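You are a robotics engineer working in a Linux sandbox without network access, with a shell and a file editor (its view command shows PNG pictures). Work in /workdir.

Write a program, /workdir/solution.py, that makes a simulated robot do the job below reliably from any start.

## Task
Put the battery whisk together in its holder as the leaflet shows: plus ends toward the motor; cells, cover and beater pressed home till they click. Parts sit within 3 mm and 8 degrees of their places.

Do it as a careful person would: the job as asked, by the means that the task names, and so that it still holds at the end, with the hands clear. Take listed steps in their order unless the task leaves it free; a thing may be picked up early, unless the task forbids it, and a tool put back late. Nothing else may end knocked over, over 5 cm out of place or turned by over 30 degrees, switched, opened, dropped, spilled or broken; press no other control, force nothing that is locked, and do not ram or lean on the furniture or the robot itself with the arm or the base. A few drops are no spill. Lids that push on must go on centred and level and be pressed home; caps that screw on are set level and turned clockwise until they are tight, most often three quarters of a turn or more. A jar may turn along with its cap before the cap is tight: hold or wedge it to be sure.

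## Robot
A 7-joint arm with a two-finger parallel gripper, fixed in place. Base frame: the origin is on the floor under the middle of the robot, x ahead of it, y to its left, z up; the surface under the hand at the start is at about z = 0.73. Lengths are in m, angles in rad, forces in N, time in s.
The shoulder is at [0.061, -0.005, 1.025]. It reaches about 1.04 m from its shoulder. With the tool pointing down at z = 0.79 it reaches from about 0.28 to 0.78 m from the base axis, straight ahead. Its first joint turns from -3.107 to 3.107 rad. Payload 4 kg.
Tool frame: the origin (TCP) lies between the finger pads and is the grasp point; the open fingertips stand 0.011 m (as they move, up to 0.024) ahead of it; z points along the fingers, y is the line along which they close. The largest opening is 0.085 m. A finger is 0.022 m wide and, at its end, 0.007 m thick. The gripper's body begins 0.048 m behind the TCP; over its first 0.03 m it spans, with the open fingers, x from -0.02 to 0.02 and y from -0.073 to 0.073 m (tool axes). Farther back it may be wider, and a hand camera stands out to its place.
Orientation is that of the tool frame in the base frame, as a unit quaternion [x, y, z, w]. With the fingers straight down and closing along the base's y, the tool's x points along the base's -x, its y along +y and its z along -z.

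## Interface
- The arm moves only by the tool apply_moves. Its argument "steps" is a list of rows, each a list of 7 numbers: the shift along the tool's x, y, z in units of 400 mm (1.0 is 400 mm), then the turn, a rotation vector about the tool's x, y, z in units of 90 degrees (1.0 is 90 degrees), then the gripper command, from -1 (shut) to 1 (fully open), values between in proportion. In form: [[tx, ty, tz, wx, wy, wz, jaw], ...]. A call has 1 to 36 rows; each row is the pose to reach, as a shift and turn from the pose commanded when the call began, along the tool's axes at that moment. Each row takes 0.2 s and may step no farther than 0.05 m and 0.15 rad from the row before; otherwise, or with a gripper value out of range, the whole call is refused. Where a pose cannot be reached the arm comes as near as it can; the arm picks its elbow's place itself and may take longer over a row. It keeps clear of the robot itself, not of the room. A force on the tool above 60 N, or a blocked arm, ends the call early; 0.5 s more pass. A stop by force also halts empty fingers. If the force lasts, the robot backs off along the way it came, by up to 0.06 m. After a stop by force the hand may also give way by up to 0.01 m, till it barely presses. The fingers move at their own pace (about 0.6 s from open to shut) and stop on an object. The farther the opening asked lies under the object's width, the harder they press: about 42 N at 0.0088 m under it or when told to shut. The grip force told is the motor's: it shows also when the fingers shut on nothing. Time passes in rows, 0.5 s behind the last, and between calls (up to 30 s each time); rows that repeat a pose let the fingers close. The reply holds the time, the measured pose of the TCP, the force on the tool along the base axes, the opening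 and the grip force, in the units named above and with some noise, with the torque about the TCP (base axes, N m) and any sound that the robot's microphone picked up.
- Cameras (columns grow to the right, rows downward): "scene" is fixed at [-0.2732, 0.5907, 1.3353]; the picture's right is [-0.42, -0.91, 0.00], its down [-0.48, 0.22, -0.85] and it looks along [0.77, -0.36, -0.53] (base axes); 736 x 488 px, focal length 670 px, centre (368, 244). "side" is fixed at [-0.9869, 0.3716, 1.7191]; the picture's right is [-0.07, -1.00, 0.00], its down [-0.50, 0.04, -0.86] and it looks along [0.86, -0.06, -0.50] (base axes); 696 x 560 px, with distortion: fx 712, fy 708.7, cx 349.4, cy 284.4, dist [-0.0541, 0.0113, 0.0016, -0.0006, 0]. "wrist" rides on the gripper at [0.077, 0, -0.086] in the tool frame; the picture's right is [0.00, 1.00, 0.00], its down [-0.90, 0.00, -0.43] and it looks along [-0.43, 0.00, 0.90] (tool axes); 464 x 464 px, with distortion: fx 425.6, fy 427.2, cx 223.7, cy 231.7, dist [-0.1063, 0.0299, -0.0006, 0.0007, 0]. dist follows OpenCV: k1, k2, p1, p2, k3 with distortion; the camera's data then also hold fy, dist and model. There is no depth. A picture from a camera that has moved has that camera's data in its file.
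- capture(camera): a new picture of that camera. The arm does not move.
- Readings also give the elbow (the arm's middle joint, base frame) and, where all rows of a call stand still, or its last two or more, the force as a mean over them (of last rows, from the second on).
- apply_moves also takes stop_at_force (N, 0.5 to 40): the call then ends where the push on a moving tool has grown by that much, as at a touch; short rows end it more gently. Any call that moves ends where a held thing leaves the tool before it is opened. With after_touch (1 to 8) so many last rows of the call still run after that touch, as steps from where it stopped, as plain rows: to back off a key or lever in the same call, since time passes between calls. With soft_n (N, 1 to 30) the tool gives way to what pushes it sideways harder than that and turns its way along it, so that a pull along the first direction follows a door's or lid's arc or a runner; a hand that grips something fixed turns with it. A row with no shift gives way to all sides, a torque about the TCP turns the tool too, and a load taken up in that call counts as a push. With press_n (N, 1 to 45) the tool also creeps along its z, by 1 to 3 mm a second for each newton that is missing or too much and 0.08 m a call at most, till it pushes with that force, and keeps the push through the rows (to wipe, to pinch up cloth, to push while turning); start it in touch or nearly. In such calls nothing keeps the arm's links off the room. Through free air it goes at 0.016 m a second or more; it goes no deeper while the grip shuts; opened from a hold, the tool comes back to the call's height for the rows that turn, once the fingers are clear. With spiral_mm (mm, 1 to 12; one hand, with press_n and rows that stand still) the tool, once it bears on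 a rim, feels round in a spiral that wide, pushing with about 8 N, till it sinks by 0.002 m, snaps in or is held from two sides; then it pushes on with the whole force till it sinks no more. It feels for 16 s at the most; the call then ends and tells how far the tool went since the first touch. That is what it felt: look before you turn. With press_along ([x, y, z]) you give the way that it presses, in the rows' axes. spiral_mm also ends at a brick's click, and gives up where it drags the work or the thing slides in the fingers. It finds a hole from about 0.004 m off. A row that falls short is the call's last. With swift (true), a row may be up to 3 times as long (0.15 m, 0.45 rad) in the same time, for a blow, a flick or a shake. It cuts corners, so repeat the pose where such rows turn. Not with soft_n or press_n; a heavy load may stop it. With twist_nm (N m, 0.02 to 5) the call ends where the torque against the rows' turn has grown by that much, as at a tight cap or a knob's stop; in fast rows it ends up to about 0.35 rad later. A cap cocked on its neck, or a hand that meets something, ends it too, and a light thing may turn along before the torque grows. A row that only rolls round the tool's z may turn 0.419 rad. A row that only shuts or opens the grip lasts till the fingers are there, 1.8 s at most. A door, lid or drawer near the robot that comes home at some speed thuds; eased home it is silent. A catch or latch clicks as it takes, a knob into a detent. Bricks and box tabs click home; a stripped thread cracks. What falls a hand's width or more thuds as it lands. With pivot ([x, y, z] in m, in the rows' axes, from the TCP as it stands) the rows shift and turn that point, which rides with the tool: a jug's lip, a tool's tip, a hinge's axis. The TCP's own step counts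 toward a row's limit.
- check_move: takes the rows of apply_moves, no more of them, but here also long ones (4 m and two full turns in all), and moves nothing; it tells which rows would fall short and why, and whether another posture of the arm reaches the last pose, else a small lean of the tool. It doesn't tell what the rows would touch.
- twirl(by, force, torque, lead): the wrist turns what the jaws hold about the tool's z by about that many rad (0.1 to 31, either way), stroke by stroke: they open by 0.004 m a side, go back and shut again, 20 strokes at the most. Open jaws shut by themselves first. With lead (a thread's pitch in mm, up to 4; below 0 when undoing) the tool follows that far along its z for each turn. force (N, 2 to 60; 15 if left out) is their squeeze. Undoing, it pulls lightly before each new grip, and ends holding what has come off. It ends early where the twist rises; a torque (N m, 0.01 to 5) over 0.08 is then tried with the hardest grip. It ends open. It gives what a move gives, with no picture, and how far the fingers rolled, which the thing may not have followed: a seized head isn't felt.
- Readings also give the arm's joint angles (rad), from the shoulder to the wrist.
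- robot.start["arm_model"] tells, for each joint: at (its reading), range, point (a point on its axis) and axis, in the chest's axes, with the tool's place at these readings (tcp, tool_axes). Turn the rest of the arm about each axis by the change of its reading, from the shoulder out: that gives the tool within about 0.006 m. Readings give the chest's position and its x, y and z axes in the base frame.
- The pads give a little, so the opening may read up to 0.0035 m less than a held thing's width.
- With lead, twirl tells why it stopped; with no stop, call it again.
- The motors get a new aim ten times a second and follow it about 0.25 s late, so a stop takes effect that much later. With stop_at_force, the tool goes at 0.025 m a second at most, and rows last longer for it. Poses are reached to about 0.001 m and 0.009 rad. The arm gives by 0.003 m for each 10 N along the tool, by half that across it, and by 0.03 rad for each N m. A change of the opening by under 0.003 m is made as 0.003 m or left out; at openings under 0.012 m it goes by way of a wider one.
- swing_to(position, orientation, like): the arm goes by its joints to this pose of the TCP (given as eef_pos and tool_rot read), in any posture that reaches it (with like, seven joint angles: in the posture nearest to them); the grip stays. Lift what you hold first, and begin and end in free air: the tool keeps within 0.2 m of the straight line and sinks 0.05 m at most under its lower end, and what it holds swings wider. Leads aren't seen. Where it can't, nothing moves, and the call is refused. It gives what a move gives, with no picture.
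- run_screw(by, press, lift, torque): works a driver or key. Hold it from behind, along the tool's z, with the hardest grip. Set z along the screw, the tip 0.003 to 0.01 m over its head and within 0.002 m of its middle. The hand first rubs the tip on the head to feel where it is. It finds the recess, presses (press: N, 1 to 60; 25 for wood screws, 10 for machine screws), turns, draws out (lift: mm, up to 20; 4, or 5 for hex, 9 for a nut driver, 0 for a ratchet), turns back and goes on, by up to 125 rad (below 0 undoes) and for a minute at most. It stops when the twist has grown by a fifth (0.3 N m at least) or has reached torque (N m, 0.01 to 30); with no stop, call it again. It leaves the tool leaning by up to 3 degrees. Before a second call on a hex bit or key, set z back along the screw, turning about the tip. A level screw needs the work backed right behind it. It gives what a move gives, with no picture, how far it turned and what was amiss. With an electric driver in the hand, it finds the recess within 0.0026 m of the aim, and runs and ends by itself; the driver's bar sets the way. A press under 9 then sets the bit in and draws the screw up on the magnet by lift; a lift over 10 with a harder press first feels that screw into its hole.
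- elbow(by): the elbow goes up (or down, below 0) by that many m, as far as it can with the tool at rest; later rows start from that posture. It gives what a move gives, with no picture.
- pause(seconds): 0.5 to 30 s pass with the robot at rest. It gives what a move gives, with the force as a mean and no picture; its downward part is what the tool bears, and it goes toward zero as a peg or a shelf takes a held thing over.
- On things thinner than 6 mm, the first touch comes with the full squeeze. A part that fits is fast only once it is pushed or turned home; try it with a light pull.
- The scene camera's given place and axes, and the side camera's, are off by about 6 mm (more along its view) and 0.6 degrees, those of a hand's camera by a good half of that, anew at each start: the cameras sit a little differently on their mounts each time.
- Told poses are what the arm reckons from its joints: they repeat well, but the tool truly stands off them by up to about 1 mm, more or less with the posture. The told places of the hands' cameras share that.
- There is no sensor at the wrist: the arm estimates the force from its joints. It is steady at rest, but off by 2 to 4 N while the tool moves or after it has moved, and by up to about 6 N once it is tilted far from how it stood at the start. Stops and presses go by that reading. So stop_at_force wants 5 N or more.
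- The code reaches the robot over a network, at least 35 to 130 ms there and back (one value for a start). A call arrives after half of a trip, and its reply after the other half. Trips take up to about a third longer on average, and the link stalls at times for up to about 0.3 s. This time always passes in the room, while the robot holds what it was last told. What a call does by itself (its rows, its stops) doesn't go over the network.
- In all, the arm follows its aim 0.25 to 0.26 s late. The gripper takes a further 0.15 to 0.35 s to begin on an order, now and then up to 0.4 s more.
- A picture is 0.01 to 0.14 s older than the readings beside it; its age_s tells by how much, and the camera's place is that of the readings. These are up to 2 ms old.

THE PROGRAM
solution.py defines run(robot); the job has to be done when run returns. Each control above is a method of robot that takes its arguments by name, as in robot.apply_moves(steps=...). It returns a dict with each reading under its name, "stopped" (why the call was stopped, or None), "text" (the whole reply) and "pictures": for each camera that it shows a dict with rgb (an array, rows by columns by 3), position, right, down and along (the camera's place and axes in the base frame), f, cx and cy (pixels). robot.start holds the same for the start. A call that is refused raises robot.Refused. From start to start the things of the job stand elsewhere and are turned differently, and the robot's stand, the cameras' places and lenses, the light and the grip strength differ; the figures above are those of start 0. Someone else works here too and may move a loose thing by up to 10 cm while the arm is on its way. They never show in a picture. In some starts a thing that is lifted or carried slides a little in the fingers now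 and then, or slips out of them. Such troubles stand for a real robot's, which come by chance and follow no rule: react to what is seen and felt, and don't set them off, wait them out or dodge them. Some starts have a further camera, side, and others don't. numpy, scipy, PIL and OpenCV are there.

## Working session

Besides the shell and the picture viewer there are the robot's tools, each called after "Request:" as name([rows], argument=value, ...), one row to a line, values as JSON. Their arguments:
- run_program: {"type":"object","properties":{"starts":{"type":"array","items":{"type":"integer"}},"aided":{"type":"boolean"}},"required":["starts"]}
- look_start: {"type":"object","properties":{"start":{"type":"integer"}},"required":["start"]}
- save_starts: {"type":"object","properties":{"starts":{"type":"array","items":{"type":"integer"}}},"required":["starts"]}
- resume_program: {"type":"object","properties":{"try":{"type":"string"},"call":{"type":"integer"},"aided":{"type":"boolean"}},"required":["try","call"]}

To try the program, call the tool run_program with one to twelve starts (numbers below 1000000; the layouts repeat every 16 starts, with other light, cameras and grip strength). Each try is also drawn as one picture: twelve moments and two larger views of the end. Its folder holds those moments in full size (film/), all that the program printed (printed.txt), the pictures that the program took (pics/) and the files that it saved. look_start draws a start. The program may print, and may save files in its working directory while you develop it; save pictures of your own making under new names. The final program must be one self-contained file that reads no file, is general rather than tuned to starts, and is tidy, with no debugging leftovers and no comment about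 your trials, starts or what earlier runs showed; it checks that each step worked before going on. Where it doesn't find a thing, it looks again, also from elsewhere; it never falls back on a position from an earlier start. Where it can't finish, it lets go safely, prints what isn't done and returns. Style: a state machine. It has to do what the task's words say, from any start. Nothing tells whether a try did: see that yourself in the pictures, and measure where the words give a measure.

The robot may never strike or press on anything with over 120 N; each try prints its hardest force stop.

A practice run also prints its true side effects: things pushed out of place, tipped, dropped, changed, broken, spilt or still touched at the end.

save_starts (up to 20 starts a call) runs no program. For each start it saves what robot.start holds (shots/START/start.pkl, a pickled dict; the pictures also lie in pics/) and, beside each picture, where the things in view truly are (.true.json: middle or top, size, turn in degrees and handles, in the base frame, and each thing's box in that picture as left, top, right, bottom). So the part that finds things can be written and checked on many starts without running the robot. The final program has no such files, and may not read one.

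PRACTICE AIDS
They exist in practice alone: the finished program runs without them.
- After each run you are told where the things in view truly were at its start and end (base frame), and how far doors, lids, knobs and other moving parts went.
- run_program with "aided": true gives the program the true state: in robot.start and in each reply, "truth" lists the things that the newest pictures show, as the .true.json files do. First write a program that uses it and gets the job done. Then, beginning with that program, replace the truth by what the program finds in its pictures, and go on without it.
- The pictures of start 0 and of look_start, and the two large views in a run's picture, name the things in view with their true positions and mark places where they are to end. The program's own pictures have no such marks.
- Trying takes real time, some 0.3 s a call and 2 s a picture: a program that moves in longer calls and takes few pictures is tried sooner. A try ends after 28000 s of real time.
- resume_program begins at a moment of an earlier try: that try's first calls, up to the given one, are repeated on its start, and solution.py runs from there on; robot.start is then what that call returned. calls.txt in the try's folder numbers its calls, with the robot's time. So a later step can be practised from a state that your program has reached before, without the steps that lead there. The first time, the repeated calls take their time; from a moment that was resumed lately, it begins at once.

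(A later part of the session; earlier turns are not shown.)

```bash
cd /workdir; cat src/a1_geom.py src/a2_paint.py src/b_models.py
```

```text
import enum
import functools
import itertools
import math
from collections import namedtuple

import cv2
import numpy as np
from scipy.ndimage import gaussian_filter1d
from scipy.spatial import ConvexHull
from scipy.spatial.transform import Rotation

MM = 0.001
DEG = math.pi / 180
EX, EY, EZ = np.eye(3)


# ---------------------------------------------------------------- rigid poses

def turn(vector):
    return cv2.Rodrigues(np.asarray(vector, float))[0]


def turn_vector(rotation):
    return Rotation.from_matrix(rotation).as_rotvec()


def pose(place=(0, 0, 0), rotation=np.eye(3)):
    out = np.eye(4)
    out[:3, :3], out[:3, 3] = rotation, place
    return out


def spin(vector):
    return pose(rotation=turn(vector))


def inverse(t):
    return pose(-t[:3, :3].T @ t[:3, 3], t[:3, :3].T)


def carry(t, points):
    return np.asarray(points, float) @ t[:3, :3].T + t[:3, 3]


def shifted(t, by):
    return pose(t[:3, 3] + by, t[:3, :3])


def nudged(t, step):
    """The pose shifted by step[:3] and turned about its own origin by step[3:], in outer axes."""
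    return pose(t[:3, 3] + step[:3], turn(step[3:6]) @ t[:3, :3])


def apart(a, b):
    """The step that nudges pose b onto pose a."""
    return np.concatenate([a[:3, 3] - b[:3, 3], turn_vector(a[:3, :3] @ b[:3, :3].T)])


def unit(v):
    return v / np.maximum(np.linalg.norm(v, axis=-1, keepdims=True), 1e-12)


def wrap(angle):
    return (angle + math.pi) % (2 * math.pi) - math.pi


def heading(v):
    return math.atan2(v[1], v[0])


def bearing(angle):
    return np.array([math.cos(angle), math.sin(angle), 0.0])


def between(a, b):
    """The shortest turn vector that takes direction a to direction b."""
    axis = np.cross(a, b)
    sine = np.linalg.norm(axis)
    return (axis / sine if sine > 1e-9 else EX) * math.atan2(sine, np.dot(a, b))


def pointing_down(yaw, lean=(0, 0, 0)):
    x = bearing(yaw)
    return turn(lean) @ np.column_stack([x, np.cross(-EZ, x), -EZ])


def yaw_and_lean(rotation):
    lean = between(-EZ, rotation[:, 2])
    return heading(turn(-lean) @ rotation[:, 0]), lean


# --------------------------------------------------------------------- shapes

class Solid:
    """A convex solid, given by its corners in mm."""

    def __init__(self, corners, paint, outlined=True):
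        self.corners = np.asarray(corners, float) * MM
        self.paint, self.outlined = paint, outlined
        hull = ConvexHull(self.corners)
        self.triangles, self.normals = self.corners[hull.simplices], hull.equations[:, :3]
        keep = np.unique(np.round(hull.equations, 6) + 0.0, axis=0, return_index=True)[1]
        self.planes = hull.equations[keep]
        self.edges = []
        for i, neighbours in enumerate(hull.neighbors):
            for k, j in enumerate(neighbours):
                if i < j and self.normals[i] @ self.normals[j] < 0.9999:
                    a, b = np.delete(self.triangles[i], k, axis=0)
                    self.edges.append((a, b, self.normals[i], self.normals[j]))

    def depth(self, points):
        """How far the points lie outside (below zero: inside)."""
        return (points @ self.planes[:, :3].T + self.planes[:, 3]).max(-1)


def box(xs, ys, zs, paint, outlined=True):
    return Solid([(x, y, z) for x in xs for y in ys for z in zs], paint, outlined)


def lathe(axis, profile, paint, centre=(0, 0, 0), outlined=True, sides=24):
    """A round solid about the given axis; profile lists (place along it, radius)."""
    angles = np.arange(sides) * 2 * math.pi / sides
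    corners = [np.roll([s, r * math.cos(a), r * math.sin(a)], axis) + centre for s, r in profile for a in angles]
    return Solid(corners, paint, outlined)


class Shape:
    """Convex solids, with sample points along their edges and on their faces."""

    def __init__(self, solids, spacing=1.5 * MM):
        self.solids = solids
        self.corners = np.vstack([s.corners for s in solids])
        self.planes = np.vstack([s.planes for s in solids])
        self.firsts = np.cumsum([0] + [len(s.planes) for s in solids[:-1]])
        rows = []
        for solid in solids:
            for a, b, n1, n2 in solid.edges if solid.outlined else ():
                count = max(1, round(np.linalg.norm(b - a) / spacing))
                points = a + np.outer((np.arange(count) + 0.5) / count, b - a)
                for other in solids:
                    if other is not solid and other.paint == solid.paint:
                        for m, n in ((n1, n2), (n2, n1)):
                            points = points[other.depth(points + 4e-5 * m - 2e-5 * n) > 0]
                rows += [np.concatenate([p, unit(b - a), n1, n2, [np.linalg.norm(b - a) / count]]) for p in points]
        rows = np.array(rows).reshape(-1, 13)
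        self.points, self.tangents, self.n1, self.n2 = (rows[:, k:k + 3] for k in (0, 3, 6, 9))
        self.lengths = rows[:, 12]
        self.creased = (self.n1 * self.n2).sum(1) < math.cos(32 * DEG)
        self.radius = np.linalg.norm(np.ptp(self.corners, axis=0)) / 2
        self.extent = np.linalg.norm(self.corners, axis=1).max()

    def skin(self):
        """Points strewn evenly over the open faces, in mixed order, with their normals and paints."""
        triangles = np.vstack([s.triangles for s in self.solids])
        normals = np.vstack([s.normals for s in self.solids])
        paints = np.concatenate([[PAINTS.index(s.paint)] * len(s.normals) for s in self.solids])
        a, b, c = triangles.transpose(1, 0, 2)
        areas = np.cumsum(np.linalg.norm(np.cross(b - a, c - a), axis=1))
        k = np.arange(2000)
        face = np.searchsorted(areas, k * 0.6180340 % 1 * areas[-1])
        s, t = np.sqrt(k * 0.7548777 % 1)[:, None], (k * 0.5698403 % 1)[:, None]
        points = a[face] * (1 - s) + s * (b[face] * (1 - t) + c[face] * t)
        bare = np.all([self.depth(points + d * MM * normals[face]) > 0 for d in (0.2, 2, 5)], axis=0)
        return points[bare], normals[face][bare], paints[face][bare]

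    def stances(self):
        """The rotations in which the shape can lie on a table; the upright one comes first."""
        hull = ConvexHull(self.corners)
        ups = [EZ]
        for plane in hull.equations:
            foot = -plane[3] * plane[:3]
            if (hull.equations[:, :3] @ foot + hull.equations[:, 3]).max() < 0.1 * MM:
                ups += [-plane[:3]] if (np.array(ups) @ -plane[:3]).max() < math.cos(20 * DEG) else []
        return np.array([turn(between(up, EZ)) for up in ups])

    def depth(self, points):
        heights = points @ self.planes[:, :3].T + self.planes[:, 3]
        return np.maximum.reduceat(heights, self.firsts, axis=-1).min(-1)

    def hides(self, points, eye, swell=-5e-5):
        """Whether the shape stands between each point and the eye."""
        height = points @ self.planes[:, :3].T + self.planes[:, 3] - swell
        slope = (eye - points) @ self.planes[:, :3].T
        t = -height / np.where(np.abs(slope) < 1e-12, 1e-12, slope)
        enter = np.maximum.reduceat(np.where(slope < 0, t, 0), self.firsts, axis=1)
        leave = np.minimum.reduceat(np.where(slope >= 0, t, 1), self.firsts, axis=1)
        return (np.maximum(enter, 0) < np.minimum(leave, 1)).any(1)

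    def outline(self, eye):
        """Indices of the edge points that show from the eye."""
        ray = eye - self.points
        front1, front2 = (ray * self.n1).sum(1) > 0, (ray * self.n2).sum(1) > 0
        index = np.nonzero(np.where(self.creased, front1 | front2, front1 != front2))[0]
        return index[~self.hides(self.points[index], eye)]


# -------------------------------------------------------------------- colours
# A colour is told against the table's as (light, yellow, red), on a log scale.
# Each paint is a mixture; a row holds a share, a middle and a spread.

MIXTURES = {
    'wood': [(.6, -.05, 0, 0, .11, .045, .014), (.25, -.45, 0, 0, .28, .06, .018),
             (.12, .15, -.14, .01, .12, .07, .014), (.03, .55, -.3, .02, .2, .06, .02)],
    'brown': [(.5, -.17, .04, .047, .11, .05, .014), (.5, -.55, .11, .052, .35, .07, .018)],
    'red': [(.5, -.7, .22, .75, .25, .09, .11), (.25, -1.5, .28, .8, .45, .14, .2), (.25, -.5, 0, .45, .35, .13, .15)],
    'grey': [(.6, -.5, -.44, 0, .22, .05, .02), (.4, -1.1, -.33, .02, .45, .11, .035)],
    'brass': [(.5, -.7, .43, .01, .22, .11, .035), (.3, -1, .75, .01, .4, .22, .04), (.12, -.1, .33, 0, .35, .14, .03),
              (.08, -1.4, .55, .5, .35, .2, .3)],
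    'white': [(.6, .13, -.38, .02, .17, .06, .02), (.3, -.4, -.28, .01, .27, .12, .02), (.1, 0, -.28, .12, .3, .08, .1)],
    'steel': [(.3, -.42, -.17, .01, .18, .11, .018), (.45, -.33, -.43, .01, .22, .05, .018),
              (.25, .35, -.37, .02, .25, .05, .02)],
    'black': [(.55, -1.1, -.38, .02, .27, .07, .025), (.35, -1.25, -.13, .01, .33, .12, .03),
              (.1, -2, -.15, .15, .4, .16, .2)],
    'hole': [(.7, -2.1, -.15, .1, .35, .14, .15), (.3, -1.6, 0, .3, .4, .18, .2)],
    'blue': [(.5, -.75, -.87, -.01, .25, .17, .04), (.3, -.15, -.58, .01, .25, .1, .025),
             (.2, -1, -.55, .01, .25, .14, .03)],
    'wire': [(.6, -.4, -.18, .01, .28, .12, .02), (.4, -.05, -.33, .02, .3, .07, .02)],
    'paper': [(.8, .12, -.32, .015, .13, .04, .016), (.2, -.3, -.28, .03, .3, .09, .04)],
    'hand': [(.7, -1.35, -.27, .01, .3, .13, .04), (.3, -.8, -.28, .02, .45, .13, .025)],
}
PAINTS = list(MIXTURES)
OPPONENTS = np.array([[1 / 3, 0.5, 1], [1 / 3, 0.5, -1], [1 / 3, -1, 0]], np.float32)
PALE_WOOD = np.array([4.9, 0.37, 0.06])


def log_colours(rgb):
    return np.log(cv2.GaussianBlur(rgb.astype(np.float32), (0, 0), 0.8) + 10) @ OPPONENTS


def table_colour(colours, guess, widths):
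    """The commonest colour near the guess, found with ever narrower windows."""
    colours = colours.reshape(-1, 3)
    for width in widths:
        weights = np.exp(-0.5 * (((colours - guess) / (width * np.array([0.2, 0.05, 0.015]))) ** 2).sum(1))
        guess = (weights @ colours + 20 * guess) / (weights.sum() + 20)
    return guess


def paint_likeness(colours):
    """For each paint, the log likelihood of each pixel's colour, in tenths."""
    light, yellow, red = cv2.split(colours.astype(np.float32))
    red = red - 0.24 * yellow + 0.18 * np.minimum(yellow, 0) ** 2
    return np.array([np.int8(10 * np.log(0.05 + sum(
        share / (15.7 * s1 * s2 * s3) * np.exp(-0.5 * np.minimum(
            ((light - m1) / s1) ** 2 + ((yellow - m2) / s2) ** 2 + ((red - m3) / s3) ** 2, 60))
        for share, m1, m2, m3, s1, s2, s3 in mixture))) for mixture in MIXTURES.values()])


# ------------------------------------------------------- the hand and the kit
# Sizes are in mm. The holder's frame lies in the middle of the shell's floor,
# x toward the motor and z up. A seated part's frame is parallel to it.

FLOOR = 26 * MM
FULL_GAP = 85 * MM
PAD_HALF = 11 * MM
CAMERA_MOUNT = pose([0.077, 0, -0.086], turn(EY * -25.47 * DEG) @ turn(EZ * 90 * DEG))


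def tip_length(gap):
    """How far the fingertips stand ahead of the TCP at this opening."""
    return (math.sqrt(57.49 ** 2 - (gap / MM / 2 - 5.7) ** 2) - 32.9) * MM


def pad_solids(gap, chamfer=(0, 0)):
    tip, half = tip_length(gap) / MM, gap / MM / 2
    rim = [(11, tip - 37.5), (11, tip - chamfer[1]), (11 - chamfer[0], tip)]
    return [Solid([(sx * x, sy * y, z) for x, z in rim for sx in (-1, 1) for y in (half, half + 6.6)], 'hand')
            for sy in (-1, 1)]


def linkage_solids(gap):
    tip, half = tip_length(gap) / MM, gap / MM / 2
    back = [(6, 8), (10, 8), (12.5, 12), (16, 30), (26, 55), (2, 55)]
    knuckle = [(half + 3, tip - 42), (half + 24, tip - 42), (half / 2 + 52, tip - 72), (half * 0.3 + 60, -85),
               (half * 0.3, -85)]
    return [solid for s in (-1, 1) for solid in (
        Solid([(x, s * (half + y), tip - d) for x in (-9, 9) for y, d in back], 'hand'),
        Solid([(x, s * y, z) for x in (-20, 20) for y, z in knuckle], 'hand'))]


def wrist_solids():
    camera = np.array([(x, y, z) for x in (-15, 15) for y in (-15, 15) for z in (-28, 0)])
    return [lathe(2, [(-75, 30), (-85, 38), (-140, 45), (-360, 55)], 'hand', sides=10),
            Solid(carry(CAMERA_MOUNT, camera * MM) / MM, 'hand'),
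            box((-58, -38), (-19, 19), (-135, -90), 'hand'),
            box((40, 85), (-50, 50), (-175, -140), 'hand')]


def holder_solids():
    solids = [box((-81.2, 81.2), (-10.9, 10.9), (-3, 0), 'red'),
              box((34.4, 35.2), (-4, 4), (0, 10.8), 'brass', False),
              box((-96, -81.7), (-29.8, 29.8), (-26, 4.5), 'grey'),
              box((81.7, 89.4), (-29.8, 29.8), (-26, 0.5), 'grey'),
              box((-118, 111), (-12, 12), (-26, -22), 'grey', False)]
    for xs, top in (((-81.2, -77.2), 6.5), ((35.2, 37.3), 6.5), ((50.15, 52.25), 6.5), ((78.2, 81.2), 5.5)):
        solids.append(box(xs, (-10.9, 10.9), (0, top), 'red'))
    for s in (-1, 1):
        solids += [box((-81.2, 81.2), (s * 10.9, s * 13.9), (-3, 6.5), 'red'),
                   box((-73.55, -71.5), (s * 5, s * 10.9), (0, 6.5), 'red'),
                   box((-81.7, 81.7), (s * 14.3, s * 29.8), (-26, 1.7), 'grey')]
        solids += [box((x - 2.8, x + 2.8), (s * 7.45, s * 10.9), (0, 6.5), 'red') for x in (-57.8, -25.3, -6.9, 25.6)]
    for x in (-42.6, 8.3):
        marks = [((-10, 10), (3.35, 4.3)), ((-10, 10), (-4.3, -3.35)), ((10.15, 11.15), (-3, 3)),
                 ((-11.15, -10.15), (-3, 3)), ((-17.95, -13.25), (-0.85, 0.85)), ((13, 20.4), (0.2, 3)),
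                 ((15.3, 18.1), (-2.1, 5.3))]
        solids += [box(np.add(xs, x), ys, (0, 0.1), 'white') for xs, ys in marks]
    return solids


def motor_solids():
    angles = np.radians([a + b for a in (0, 180) for b in np.linspace(-48.6, 48.6, 7)])
    section = [(10 * math.cos(a), 10 * math.sin(a)) for a in angles]
    return [Solid([(x, y, z) for x in (-12.5, -7.5) for y, z in section], 'white'),
            Solid([(x, y, z) for x in (-7.5, 12.5) for y, z in section], 'steel'),
            lathe(0, [(12.5, 1.2), (31.5, 1.2)], 'wire', sides=12)]


def cover_solids():
    return [box((-81, 81), (-14, 14), (5.5, 8), 'red'),
            box((-81, 81), (11, 14), (-8, 5.5), 'red'), box((-81, 81), (-14, -11), (-8, 5.5), 'red'),
            box((-81, -78), (-11, 11), (-8, 5.5), 'red'), box((78, 81), (-11, 11), (-2, 5.5), 'red'),
            lathe(2, [(5.45, 4.75), (8.05, 4.75)], 'hole', (43.7, 0, 0))]


def beater_solids():
    ring = [(12 * math.cos(a), 12 * math.sin(a)) for a in np.radians(np.arange(0, 361, 45))]
    coil = [Solid([(x, k * y, k * z) for x in (96.5, 100) for k in (0.62, 0.98) for y, z in pair], 'wire', False)
            for pair in zip(ring, ring[1:])]
    return [lathe(0, [(-12, 5.75), (12, 5.75), (17.5, 1.5)], 'black'),
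            lathe(0, [(17.5, 0.9), (98, 0.9)], 'wire', sides=12)] + coil


def board_solids():
    posts = [(x - 3, x + 3, 10.5) for x in (-106, -74, -31, 0, 31, 74, 106)] + [(39, 51, 14), (-51, -39, 14)]
    return [box((-130, 130), (-30, 30), (0, 8), 'brown')] + [
        box((a, b), (s * 5, s * 12), (8, top), 'brown', False) for a, b, top in posts for s in (-1, 1)]


def rest_solids():
    return [box((-48.5, 48.5), (-15, 15), (0, 5), 'brown')] + [
        box((s * 31, s * 40), ys, (5, top), 'brown', False)
        for s in (-1, 1) for ys, top in (((-12.5, -6), 22), ((-6, 6), 16), ((6, 12.5), 22))]


@functools.lru_cache(64)
def finger_shape(gap):
    return Shape(pad_solids(gap, (3.6, 2.3)) + linkage_solids(gap), 5 * MM)


@functools.lru_cache(8)
def pad_shape(gap):
    return Shape(pad_solids(gap, (3.6, 2.3)), 1.5 * MM)


HOLDER = Shape(holder_solids(), 2 * MM)
BOARD = Shape(board_solids(), 5 * MM)
REST = Shape(rest_solids(), 3 * MM)
LEAFLET = Shape([Solid([(x, y + d, z) for x in (-210, 210) for y, z in ((0, 0), (193, 265)) for d in (0, 3)], 'paper')],
                15 * MM)
CONTACT = Shape([box((-1.5, 1.5), (-9.5, 9.5), (-8, 8), 'brass'),
                 lathe(0, [(1.5, 3.8), (6.3, 2.6)], 'wire', (0, 0, -0.7))], 1.2 * MM)
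SWITCH = Shape([box((-6, 6), (-10, 10), (-7, 7), 'black'), lathe(2, [(7, 4), (13.5, 4), (16.5, 3)], 'white')])
MOTOR = Shape(motor_solids())
CELL = Shape([lathe(0, [(-25, 7), (10.6, 7)], 'blue'), lathe(0, [(10.6, 7), (23, 7)], 'white'),
              lathe(0, [(23, 2.4), (25, 2.4)], 'wire', sides=12)])
COVER = Shape(cover_solids(), 3 * MM)
BEATER = Shape(beater_solids())
```

```bash
cd /workdir; cat src/c1_view.py src/c2_find.py src/c3_calib.py
```

```text
# ------------------------------------------------------------------- pictures

def camera_pose(picture):
    u, _, v = np.linalg.svd(np.column_stack([picture['right'], picture['down'], picture['along']]))
    return pose(picture['position'], u @ v)


def sample(image, pixels, smooth=cv2.INTER_LINEAR):
    """The image's values at the pixels; zero outside it."""
    flat = np.nan_to_num(pixels).reshape(-1, 2).astype(np.float32)
    block = np.zeros((len(flat) // 1024 + 1, 1024, 2), np.float32)
    block.reshape(-1, 2)[:len(flat)] = flat
    values = cv2.remap(image, block, None, smooth).reshape(-1, *image.shape[2:])
    return values[:len(flat)].reshape(pixels.shape[:-1] + image.shape[2:])


def square(size):
    return np.ones((size, size), np.uint8)


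class View:
    """A picture, freed of its lens's distortion, with its camera's pose."""

    def __init__(self, picture, mount, gap):
        self.focal = np.array([picture['f'], picture.get('fy', picture['f'])])
        self.centre = np.array([picture['cx'], picture['cy']])
        self.size = np.array(picture['rgb'].shape[1::-1])
        lens = np.array([[self.focal[0], 0, self.centre[0]], [0, self.focal[1], self.centre[1]], [0, 0, 1]])
        maps = cv2.initUndistortRectifyMap(lens, np.array(picture.get('dist', [0] * 5), float), None, lens,
                                           tuple(self.size), cv2.CV_32FC1)
        self.rgb = cv2.remap(picture['rgb'], *maps, cv2.INTER_CUBIC, borderMode=cv2.BORDER_REPLICATE)
        self.tool = camera_pose(picture) @ inverse(CAMERA_MOUNT)
        self.camera, self.gap = self.tool @ mount, gap
        colours = log_colours(self.rgb)
        wood = table_colour(colours[::4, ::4], PALE_WOOD, (4, 3, 2, 1.5, 1, 1, 1))
        self.likeness = paint_likeness(colours - wood)

    @property
    def eye(self):
        return self.camera[:3, 3]

    def project(self, points):
        """Pixels and nearness (one over the depth)."""
        local = (points - self.eye) @ self.camera[:3, :3]
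        near = 1 / np.maximum(local[..., 2], 1e-3)
        return local[..., :2] * near[..., None] * self.focal + self.centre, near

    def rays(self, pixels):
        """The steps, per unit of depth, along which the pixels look."""
        flat = (pixels - self.centre) / self.focal
        return np.concatenate([flat, np.ones_like(flat[..., :1])], -1) @ self.camera[:3, :3].T

    def shows(self, pixels, border=0):
        return ((pixels >= border) & (pixels <= self.size - 1 - border)).all(-1)

    def may_show(self, shape, places):
        pixels, near = self.project(places)
        return self.shows(pixels, -shape.extent * self.focal[0] * near[..., None]) & (near < 50)

    def render(self, items):
        """Nearness and paint of each pixel, for (shape, pose) pairs; bare wood elsewhere."""
        near = np.zeros(self.size[::-1], np.float32)
        paint = np.zeros(self.size[::-1], np.uint8)
        for shape, at in items:
            local = inverse(self.camera) @ at
            for solid in shape.solids:
                corners = self.project(carry(at, solid.corners))[0]
                low = np.maximum(np.floor(corners.min(0)), 0).astype(int)
                high = np.minimum(np.ceil(corners.max(0)) + 1, self.size).astype(int)
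                if (high <= low).any():
                    continue
                normals = solid.planes[:, :3] @ local[:3, :3].T
                outside = solid.planes[:, 3] - normals @ local[:3, 3]
                a, b, c = (-normals / (outside[:, None] + 1e-9)).T.astype(np.float32)[..., None, None]
                x, y = (np.float32((np.arange(low[k], high[k]) - self.centre[k]) / self.focal[k]) for k in (0, 1))
                planes = a * x + (b * y[:, None] + c)
                enter, leave = planes[outside > 0].min(0, initial=1e3), planes[outside <= 0].max(0, initial=0)
                window = np.s_[low[1]:high[1], low[0]:high[0]]
                hit = (enter > leave) & (enter > near[window])
                near[window][hit], paint[window][hit] = enter[hit], PAINTS.index(solid.paint)
        return near, paint

    def fingers(self):
        return [(finger_shape(round(self.gap, 4)), self.tool)]

    def edges(self, shape, at, reach, blocked=None):
        """Finds the picture's edges near the shape's: their points, pixels, normals and weights."""
        index = shape.outline(carry(inverse(at), self.eye))
        points = carry(at, shape.points[index])
        pixels, near = self.project(points)
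        keep = self.shows(pixels, reach + 4)
        if blocked is not None:
            keep &= sample(blocked, pixels, cv2.INTER_NEAREST) < near * 1.01
        index, points, pixels = index[keep], points[keep], pixels[keep]
        along = (self.project(points + shape.tangents[index] @ at[:3, :3].T * MM)[0] - pixels)
        length = np.linalg.norm(along, axis=1) * shape.lengths[index] / MM
        along = unit(along)
        normals = along[:, ::-1] * [-1, 1]
        steps = np.arange(-reach - 3, reach + 3.01, 0.5)
        lines = pixels[:, None] + steps[:, None] * normals[:, None]
        image = cv2.transform(np.float32(self.rgb), OPPONENTS.T)
        profile = sum(sample(image, lines + k * along[:, None], cv2.INTER_CUBIC) for k in (-1.5, 0, 1.5)) / 3
        slope = 2 * np.linalg.norm(gaussian_filter1d(profile, 1.4, axis=1, order=1), axis=-1)
        before, middle, after = slope[:, :-2], slope[:, 1:-1], slope[:, 2:]
        peaks = (middle > before) & (middle >= after) & (np.abs(steps[1:-1]) <= reach)
        merit = peaks * np.sqrt(middle) * np.exp(-(steps[1:-1] / reach) ** 2)
        pick = np.arange(len(index)), merit.argmax(1)
        a, b, c = before[pick], middle[pick], after[pick]
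        offsets = steps[1:-1][pick[1]] + np.clip(0.25 * (a - c) / np.minimum(a - 2 * b + c, -1e-6), -0.5, 0.5)
        strength = (merit[pick] > 0) * np.clip((b - 1.5) / 6, 0, 1)
        return Edges(shape.points[index], pixels + offsets[:, None] * normals, normals, strength,
                     np.minimum(length / 4, 1))


Edges = namedtuple('Edges', 'points pixels normals strength share')


def misfit(view, edges, at):
    """How far the shape's edges lie from the picture's, in pixels."""
    return ((view.project(carry(at, edges.points))[0] - edges.pixels) * edges.normals).sum(1)


def solve(misses, weights, spread, start, soft):
    """The step that makes misses(step) small, outliers aside; start + step is held near zero by spread."""
    step = np.zeros(len(spread))
    base = misses(step)
    slopes = np.column_stack([(misses(nudge) - base) / 1e-5 for nudge in np.eye(len(spread)) * 1e-5])
    for _ in range(8):
        weighted = slopes.T * weights / (1 + ((base + slopes @ step) / soft) ** 2)
        step = -np.linalg.solve(weighted @ slopes + np.diag(spread ** -2.0), weighted @ base + start / spread ** 2)
    return step


def fit_edges(shape, at, sights, spread, reaches=(4, 3, 2, 1.5), axes=np.eye(3)):
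    """Refines a pose on (view, blocked) pairs. spread is its leeway along and about the given axes."""
    frame, moved = np.kron(np.eye(2), axes), np.zeros(6)
    for reach in reaches:
        found = [(view, view.edges(shape, at, reach, blocked)) for view, blocked in sights]
        step = solve(lambda s: np.concatenate([misfit(v, e, nudged(at, frame @ s)) for v, e in found]),
                     np.concatenate([e.strength * e.share for _, e in found]), np.array(spread), moved, reach / 4)
        at, moved = nudged(at, frame @ step), moved + step
    return at


def edge_agreement(shape, at, sights):
    """The share of the shape's edges that show where they should in the (view, blocked) pairs."""
    found = [(view, view.edges(shape, at, 1.5, blocked)) for view, blocked in sights]
    hits = sum((e.share * e.strength) @ np.exp(-(misfit(view, e, at) / 0.8) ** 2) for view, e in found)
    return hits / (sum(e.share.sum() for _, e in found) + 3)


def blocker(view, items):
    """For each pixel, the nearness of the things that might hide an edge there."""
    return cv2.dilate(view.render(items)[0], square(5))


# ------------------------------------------------------------- finding things

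RANDOM = np.random.default_rng(1)
STRAY = -20
SQUASH = np.int8(100 * np.tanh(np.arange(256).astype(np.int8) / 30))


def disc(size):
    return cv2.getStructuringElement(cv2.MORPH_ELLIPSE, (int(size) | 1,) * 2)


def bare_wood(view, table):
    """Points round the well-lit bare table in the view."""
    wood = cv2.morphologyEx(np.uint8(view.likeness[0] > 42), cv2.MORPH_OPEN, disc(17))
    contours = cv2.findContours(wood, cv2.RETR_EXTERNAL, cv2.CHAIN_APPROX_SIMPLE)[0]
    rays = view.rays(np.vstack([np.zeros((0, 2))] + [c[:, 0] for c in contours if cv2.contourArea(c) > 2500]))
    rays = rays[rays[:, 2] < -0.3]
    return view.eye + rays * (table - view.eye[2]) / rays[:, 2:]


class Sight:
    """A view set against the known things: where does a paint fit better than what should be there?"""

    def __init__(self, view, items, table, outline):
        self.view, self.table = view, table
        self.near, paint = view.render(items + view.fingers())
        base = np.max([np.where(cv2.dilate(np.uint8(paint == k), square(4)), view.likeness[k], np.int8(-30))
                       for k in np.unique(paint)], axis=0)
        self.void = cv2.dilate(np.uint8(np.isin(paint, (PAINTS.index('paper'), PAINTS.index('hand')))), square(7)) > 0
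        if outline is not None:
            rays = view.rays(np.dstack(np.meshgrid(*map(np.arange, view.size)))[::4, ::4])
            ground = view.eye[:2] + rays[..., :2] * (table - view.eye[2]) / np.minimum(rays[..., 2:], -1e-3)
            beyond = np.uint8((ground @ outline[:, :2].T + outline[:, 2]).max(-1) > -2 * MM)
            self.void |= (cv2.resize(beyond, tuple(view.size)) > 0) & (self.near == 0)
        self.strange = cv2.morphologyEx(np.uint8((base < STRAY) & ~self.void), cv2.MORPH_OPEN, square(3)) > 0
        self.gain = SQUASH[(view.likeness - np.maximum(base, view.likeness.max(0) - 40)).view(np.uint8)] * ~self.void

    def pair(self):
        """The view, with the nearness of what might hide an edge."""
        return self.view, cv2.dilate(self.near, square(5))

    def rate(self, shape, rotations, places, count):
        """How well the shape's colours agree, in many poses at once; about one where all of them do."""
        view, score = self.view, np.zeros(len(places))
        index = np.nonzero(view.may_show(shape, places))[0]
        points, normals, paints = (np.ascontiguousarray(a[:count].T) for a in shape.skin)
        rotations = np.float32(view.camera[:3, :3].T @ rotations[index])
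        local = rotations @ np.float32(points) + np.float32((places[index] - view.eye) @ view.camera[:3, :3])[..., None]
        near = 1 / np.maximum(local[:, 2], 0.01)
        x, y = (np.int32(local[:, k] * near * float(view.focal[k]) + float(view.centre[k] + 0.5)) for k in (0, 1))
        width, height = view.size.tolist()
        cell = (y * width + x).clip(0, width * height - 1)
        facing = np.maximum(-(rotations @ np.float32(normals) * local).sum(1) * near, 0)
        facing *= (x >= 0) & (x < width) & (y >= 0) & (y < height) & (near * 1.01 > self.near.take(cell))
        score[index] = (facing * self.gain.take(cell + np.int32(paints) * width * height)).mean(1) / 25
        return score

    def leads(self, paint, around):
        """Pixels that may show the paint, within around = (point, radius), and how strongly."""
        strength = cv2.GaussianBlur(self.gain[PAINTS.index(paint)] * np.float32(0.01), (0, 0), 1.5)
        y, x = np.nonzero(strength > 0.15)
        pixels = np.column_stack([x, y])
        eye, rays = self.view.eye, self.view.rays(pixels)
        off = np.linalg.norm(eye + rays * (around[0][2] - eye[2]) / np.minimum(rays[:, 2:], -1e-3) - around[0], axis=1)
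        return pixels, np.float64(strength[y, x]) ** 2 * (off < around[1])

    def guesses(self, shape, paint, stances, pixels):
        """Random resting poses of the shape that put the paint at the pixels."""
        count = len(pixels)
        stance = RANDOM.integers(len(stances), size=count) * (RANDOM.random(count) > 0.3)
        rotations = Rotation.from_rotvec(np.outer(RANDOM.random(count) * 2 * math.pi, EZ)).as_matrix() @ stances[stance]
        points = shape.skin[0][shape.skin[2] == PAINTS.index(paint)]
        arms = (rotations @ points[RANDOM.integers(len(points), size=count), :, None])[..., 0]
        eye, rays, near = self.view.eye, self.view.rays(pixels), self.near[pixels[:, 1], pixels[:, 0]]
        ground = np.where((near > 0) & (RANDOM.random(count) < 0.6) & (len(stances) > 1),
                          eye[2] + rays[:, 2] / (near + 1e-9), self.table)
        height = ground - (stances[:, 2] @ shape.corners.T).min(1)[stance] + arms[:, 2]
        return rotations, eye + rays * ((height - eye[2]) / rays[:, 2])[:, None] - arms

    def tally(self, shape, at):
        """Summed gain and count of the shape's pixels, for each paint; last, stray pixels and all round it."""
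        sums = np.zeros((2, len(PAINTS) + 1))
        if self.view.may_show(shape, at[:3, 3]):
            near, paint = self.view.render([(shape, at)])
            y, x = np.nonzero((near * 1.01 > self.near) & (near > 0) & ~self.void)
            outside = cv2.distanceTransform(np.uint8(near == 0), cv2.DIST_L2, 3)
            band = (outside > 2) & (outside < 2 + 4 * MM * self.view.focal[0] * near.max()) & ~self.void
            sums[:, :-1] = [np.bincount(paint[y, x], w, len(PAINTS)) for w in (self.gain[paint[y, x], y, x] / 100, None)]
            sums[:, -1] = (self.strange | (self.gain[sums[1].argmax()] > 50))[band].sum(), band.sum()
        return sums


def agreement(shape, at, sights, detail=0.0):
    """Near one where the shape's colours show in its place and end at its outline.

    With detail, that share of the verdict goes to each paint alike, however little of it shows.
    """
    gains, counts = sum(sight.tally(shape, at) for sight in sights)
    whole = gains[:-1].sum() / (counts[:-1].sum() + 40)
    each = (gains / (counts + 40))[np.unique(shape.skin[2])].mean()
    return (1 - detail) * whole + detail * each - gains[-1] / (counts[-1] + 40)


def likelihood(shape, at, sights):
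    """Colours and edges in one figure: about two where the shape shows clearly."""
    return agreement(shape, at, sights, 0.4) + 2 * edge_agreement(shape, at, [sight.pair for sight in sights])


def distinct(shape, rotations, places, scores, count):
    """Indices of the best poses that differ from each other."""
    left, keep = np.argsort(-scores), []
    while len(left) and len(keep) < count:
        keep.append(left[0])
        close = np.linalg.norm(places[left] - places[keep[-1]], axis=1) < 6 * MM + shape.radius / 4
        alike = (rotations[left] * rotations[keep[-1]]).sum((1, 2)) > 1 + 2 * math.cos(35 * DEG)
        left = left[~(close & alike)]
    return np.array(keep)


def evolve(shape, sights, rotations, places, leeway, stages, axes=np.eye(3)):
    """Improves poses by random trials. leeway scales the steps along and about the given axes."""
    def rate(rotations, places, count):
        return sum(sight.rate(shape, rotations, places, count) for sight in sights)

    scores = rate(rotations, places, 100)
    for families, brood, step, count in stages:
        keep = distinct(shape, rotations, places, scores, families)
        steps = RANDOM.normal(size=(len(keep), brood, 6)) * RANDOM.uniform(0.3, 1.2, (len(keep), brood, 1))
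        steps = (steps * leeway * step * MM * (np.arange(brood) > 0)[:, None]) @ np.kron(np.eye(2), axes).T
        turns = Rotation.from_rotvec(steps[..., 3:].reshape(-1, 3) * 1.3 / shape.radius).as_matrix()
        rotations = turns @ np.repeat(rotations[keep], brood, axis=0)
        places = (places[keep, None] + steps[..., :3]).reshape(-1, 3)
        scores = rate(rotations, places, count)
        best = scores.reshape(-1, brood).argmax(1) + brood * np.arange(len(keep))
        rotations, places, scores = rotations[best], places[best], scores[best]
    return [(scores[k], pose(places[k], rotations[k])) for k in distinct(shape, rotations, places, scores, 12)]


def polish(shape, sights, at, leeway, step, axes=np.eye(3)):
    """The pose nearby in which the shape's colours agree best, tried in steps of so many mm and less."""
    stages = [(1, 150, step * k, 600) for k in (1, 0.7, 0.5, 0.3, 0.2, 0.1)]
    return evolve(shape, sights, at[None, :3, :3], at[None, :3, 3], leeway, stages, axes)[0][1]


def hunt(shape, paint, stances, sights, around, leeway):
    """Likely poses of the shape in the sights, with their scores, the best first."""
    leads = [sight.leads(paint, around) for sight in sights]
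    total = sum(strength.sum() for _, strength in leads)
    if total < 1:
        return []
    guesses = [sight.guesses(shape, paint, stances, RANDOM.choice(
        pixels, math.ceil(4000 * strength.sum() / total), p=strength / strength.sum()))
        for sight, (pixels, strength) in zip(sights, leads) if strength.sum() > 0]
    wide = max(3, shape.radius / MM / 7)
    stages = [(60, 30, wide, 150), (40, 30, wide / 1.5, 200), (24, 40, wide / 2, 300), (16, 40, wide / 3, 400),
              (12, 40, 1, 500), (12, 40, 0.6, 700)]
    return evolve(shape, sights, *map(np.concatenate, zip(*guesses)), leeway, stages)


# ---------------------------------------------------------------- calibration

def rough_mount(views):
    """The camera's place on the hand, from where the finger pads show in the mean of the pictures."""
    view = views[0]
    pads = pad_shape(view.gap)
    index = pads.outline(CAMERA_MOUNT[:3, 3])
    mean = cv2.GaussianBlur(np.mean([np.log(v.rgb.mean(2) + 20) for v in views], 0), (0, 0), 1.5)
    slope = np.dstack(np.gradient(mean)[::-1]).astype(np.float32)
    points, tangents = carry(inverse(CAMERA_MOUNT), pads.points[index]), pads.tangents[index] @ CAMERA_MOUNT[:3, :3]
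    along = unit(tangents[:, :2] * points[:, 2:] - points[:, :2] * tangents[:, 2:])
    steps = np.arange(-12, 12.1, 0.6) * MM
    shifts = np.stack(np.meshgrid(steps, steps, steps[::3]), -1).reshape(-1, 3)
    seen = points - shifts[:, None]
    across = (sample(slope, seen[..., :2] / seen[..., 2:] * view.focal + view.centre) * along[:, ::-1] * [-1, 1]).sum(2)
    return CAMERA_MOUNT @ pose(shifts[np.sqrt(np.abs(across)).sum(1).argmax()])


def calibrate(views, holder, mount):
    """Fits the holder's pose and the camera's mount together; also tells how well the edges then agree."""
    def use(at):
        for view in views:
            view.camera = view.tool @ at

    def misses(step):
        use(nudged(mount, step[6:]))
        return np.concatenate([m for v, (shell, pads) in zip(views, found)
                               for m in (misfit(v, shell, nudged(holder, step[:6])), misfit(v, pads, v.tool))])

    spread, moved = np.array([10 * MM] * 3 + [0.02, 0.02, 0.1] + [10 * MM] * 3 + [0.01] * 3), np.zeros(12)
    for reach in (6, 5, 4, 3, 2, 1.5, 1.5):
        use(mount)
        found = [(v.edges(HOLDER, holder, reach, blocker(v, v.fingers())), v.edges(pad_shape(v.gap), v.tool, reach))
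                 for v in views]
        weights = np.concatenate([k * e.strength * e.share for pair in found for k, e in zip((1, 2), pair)])
        step = solve(misses, weights, spread, moved, reach / 4)
        agreement = weights @ (np.abs(misses(step)) < 0.7) / sum(e.share.sum() for pair in found for e in pair)
        holder, mount, moved = nudged(holder, step[:6]), nudged(mount, step[6:]), moved + step
    use(mount)
    return holder, mount, agreement
```

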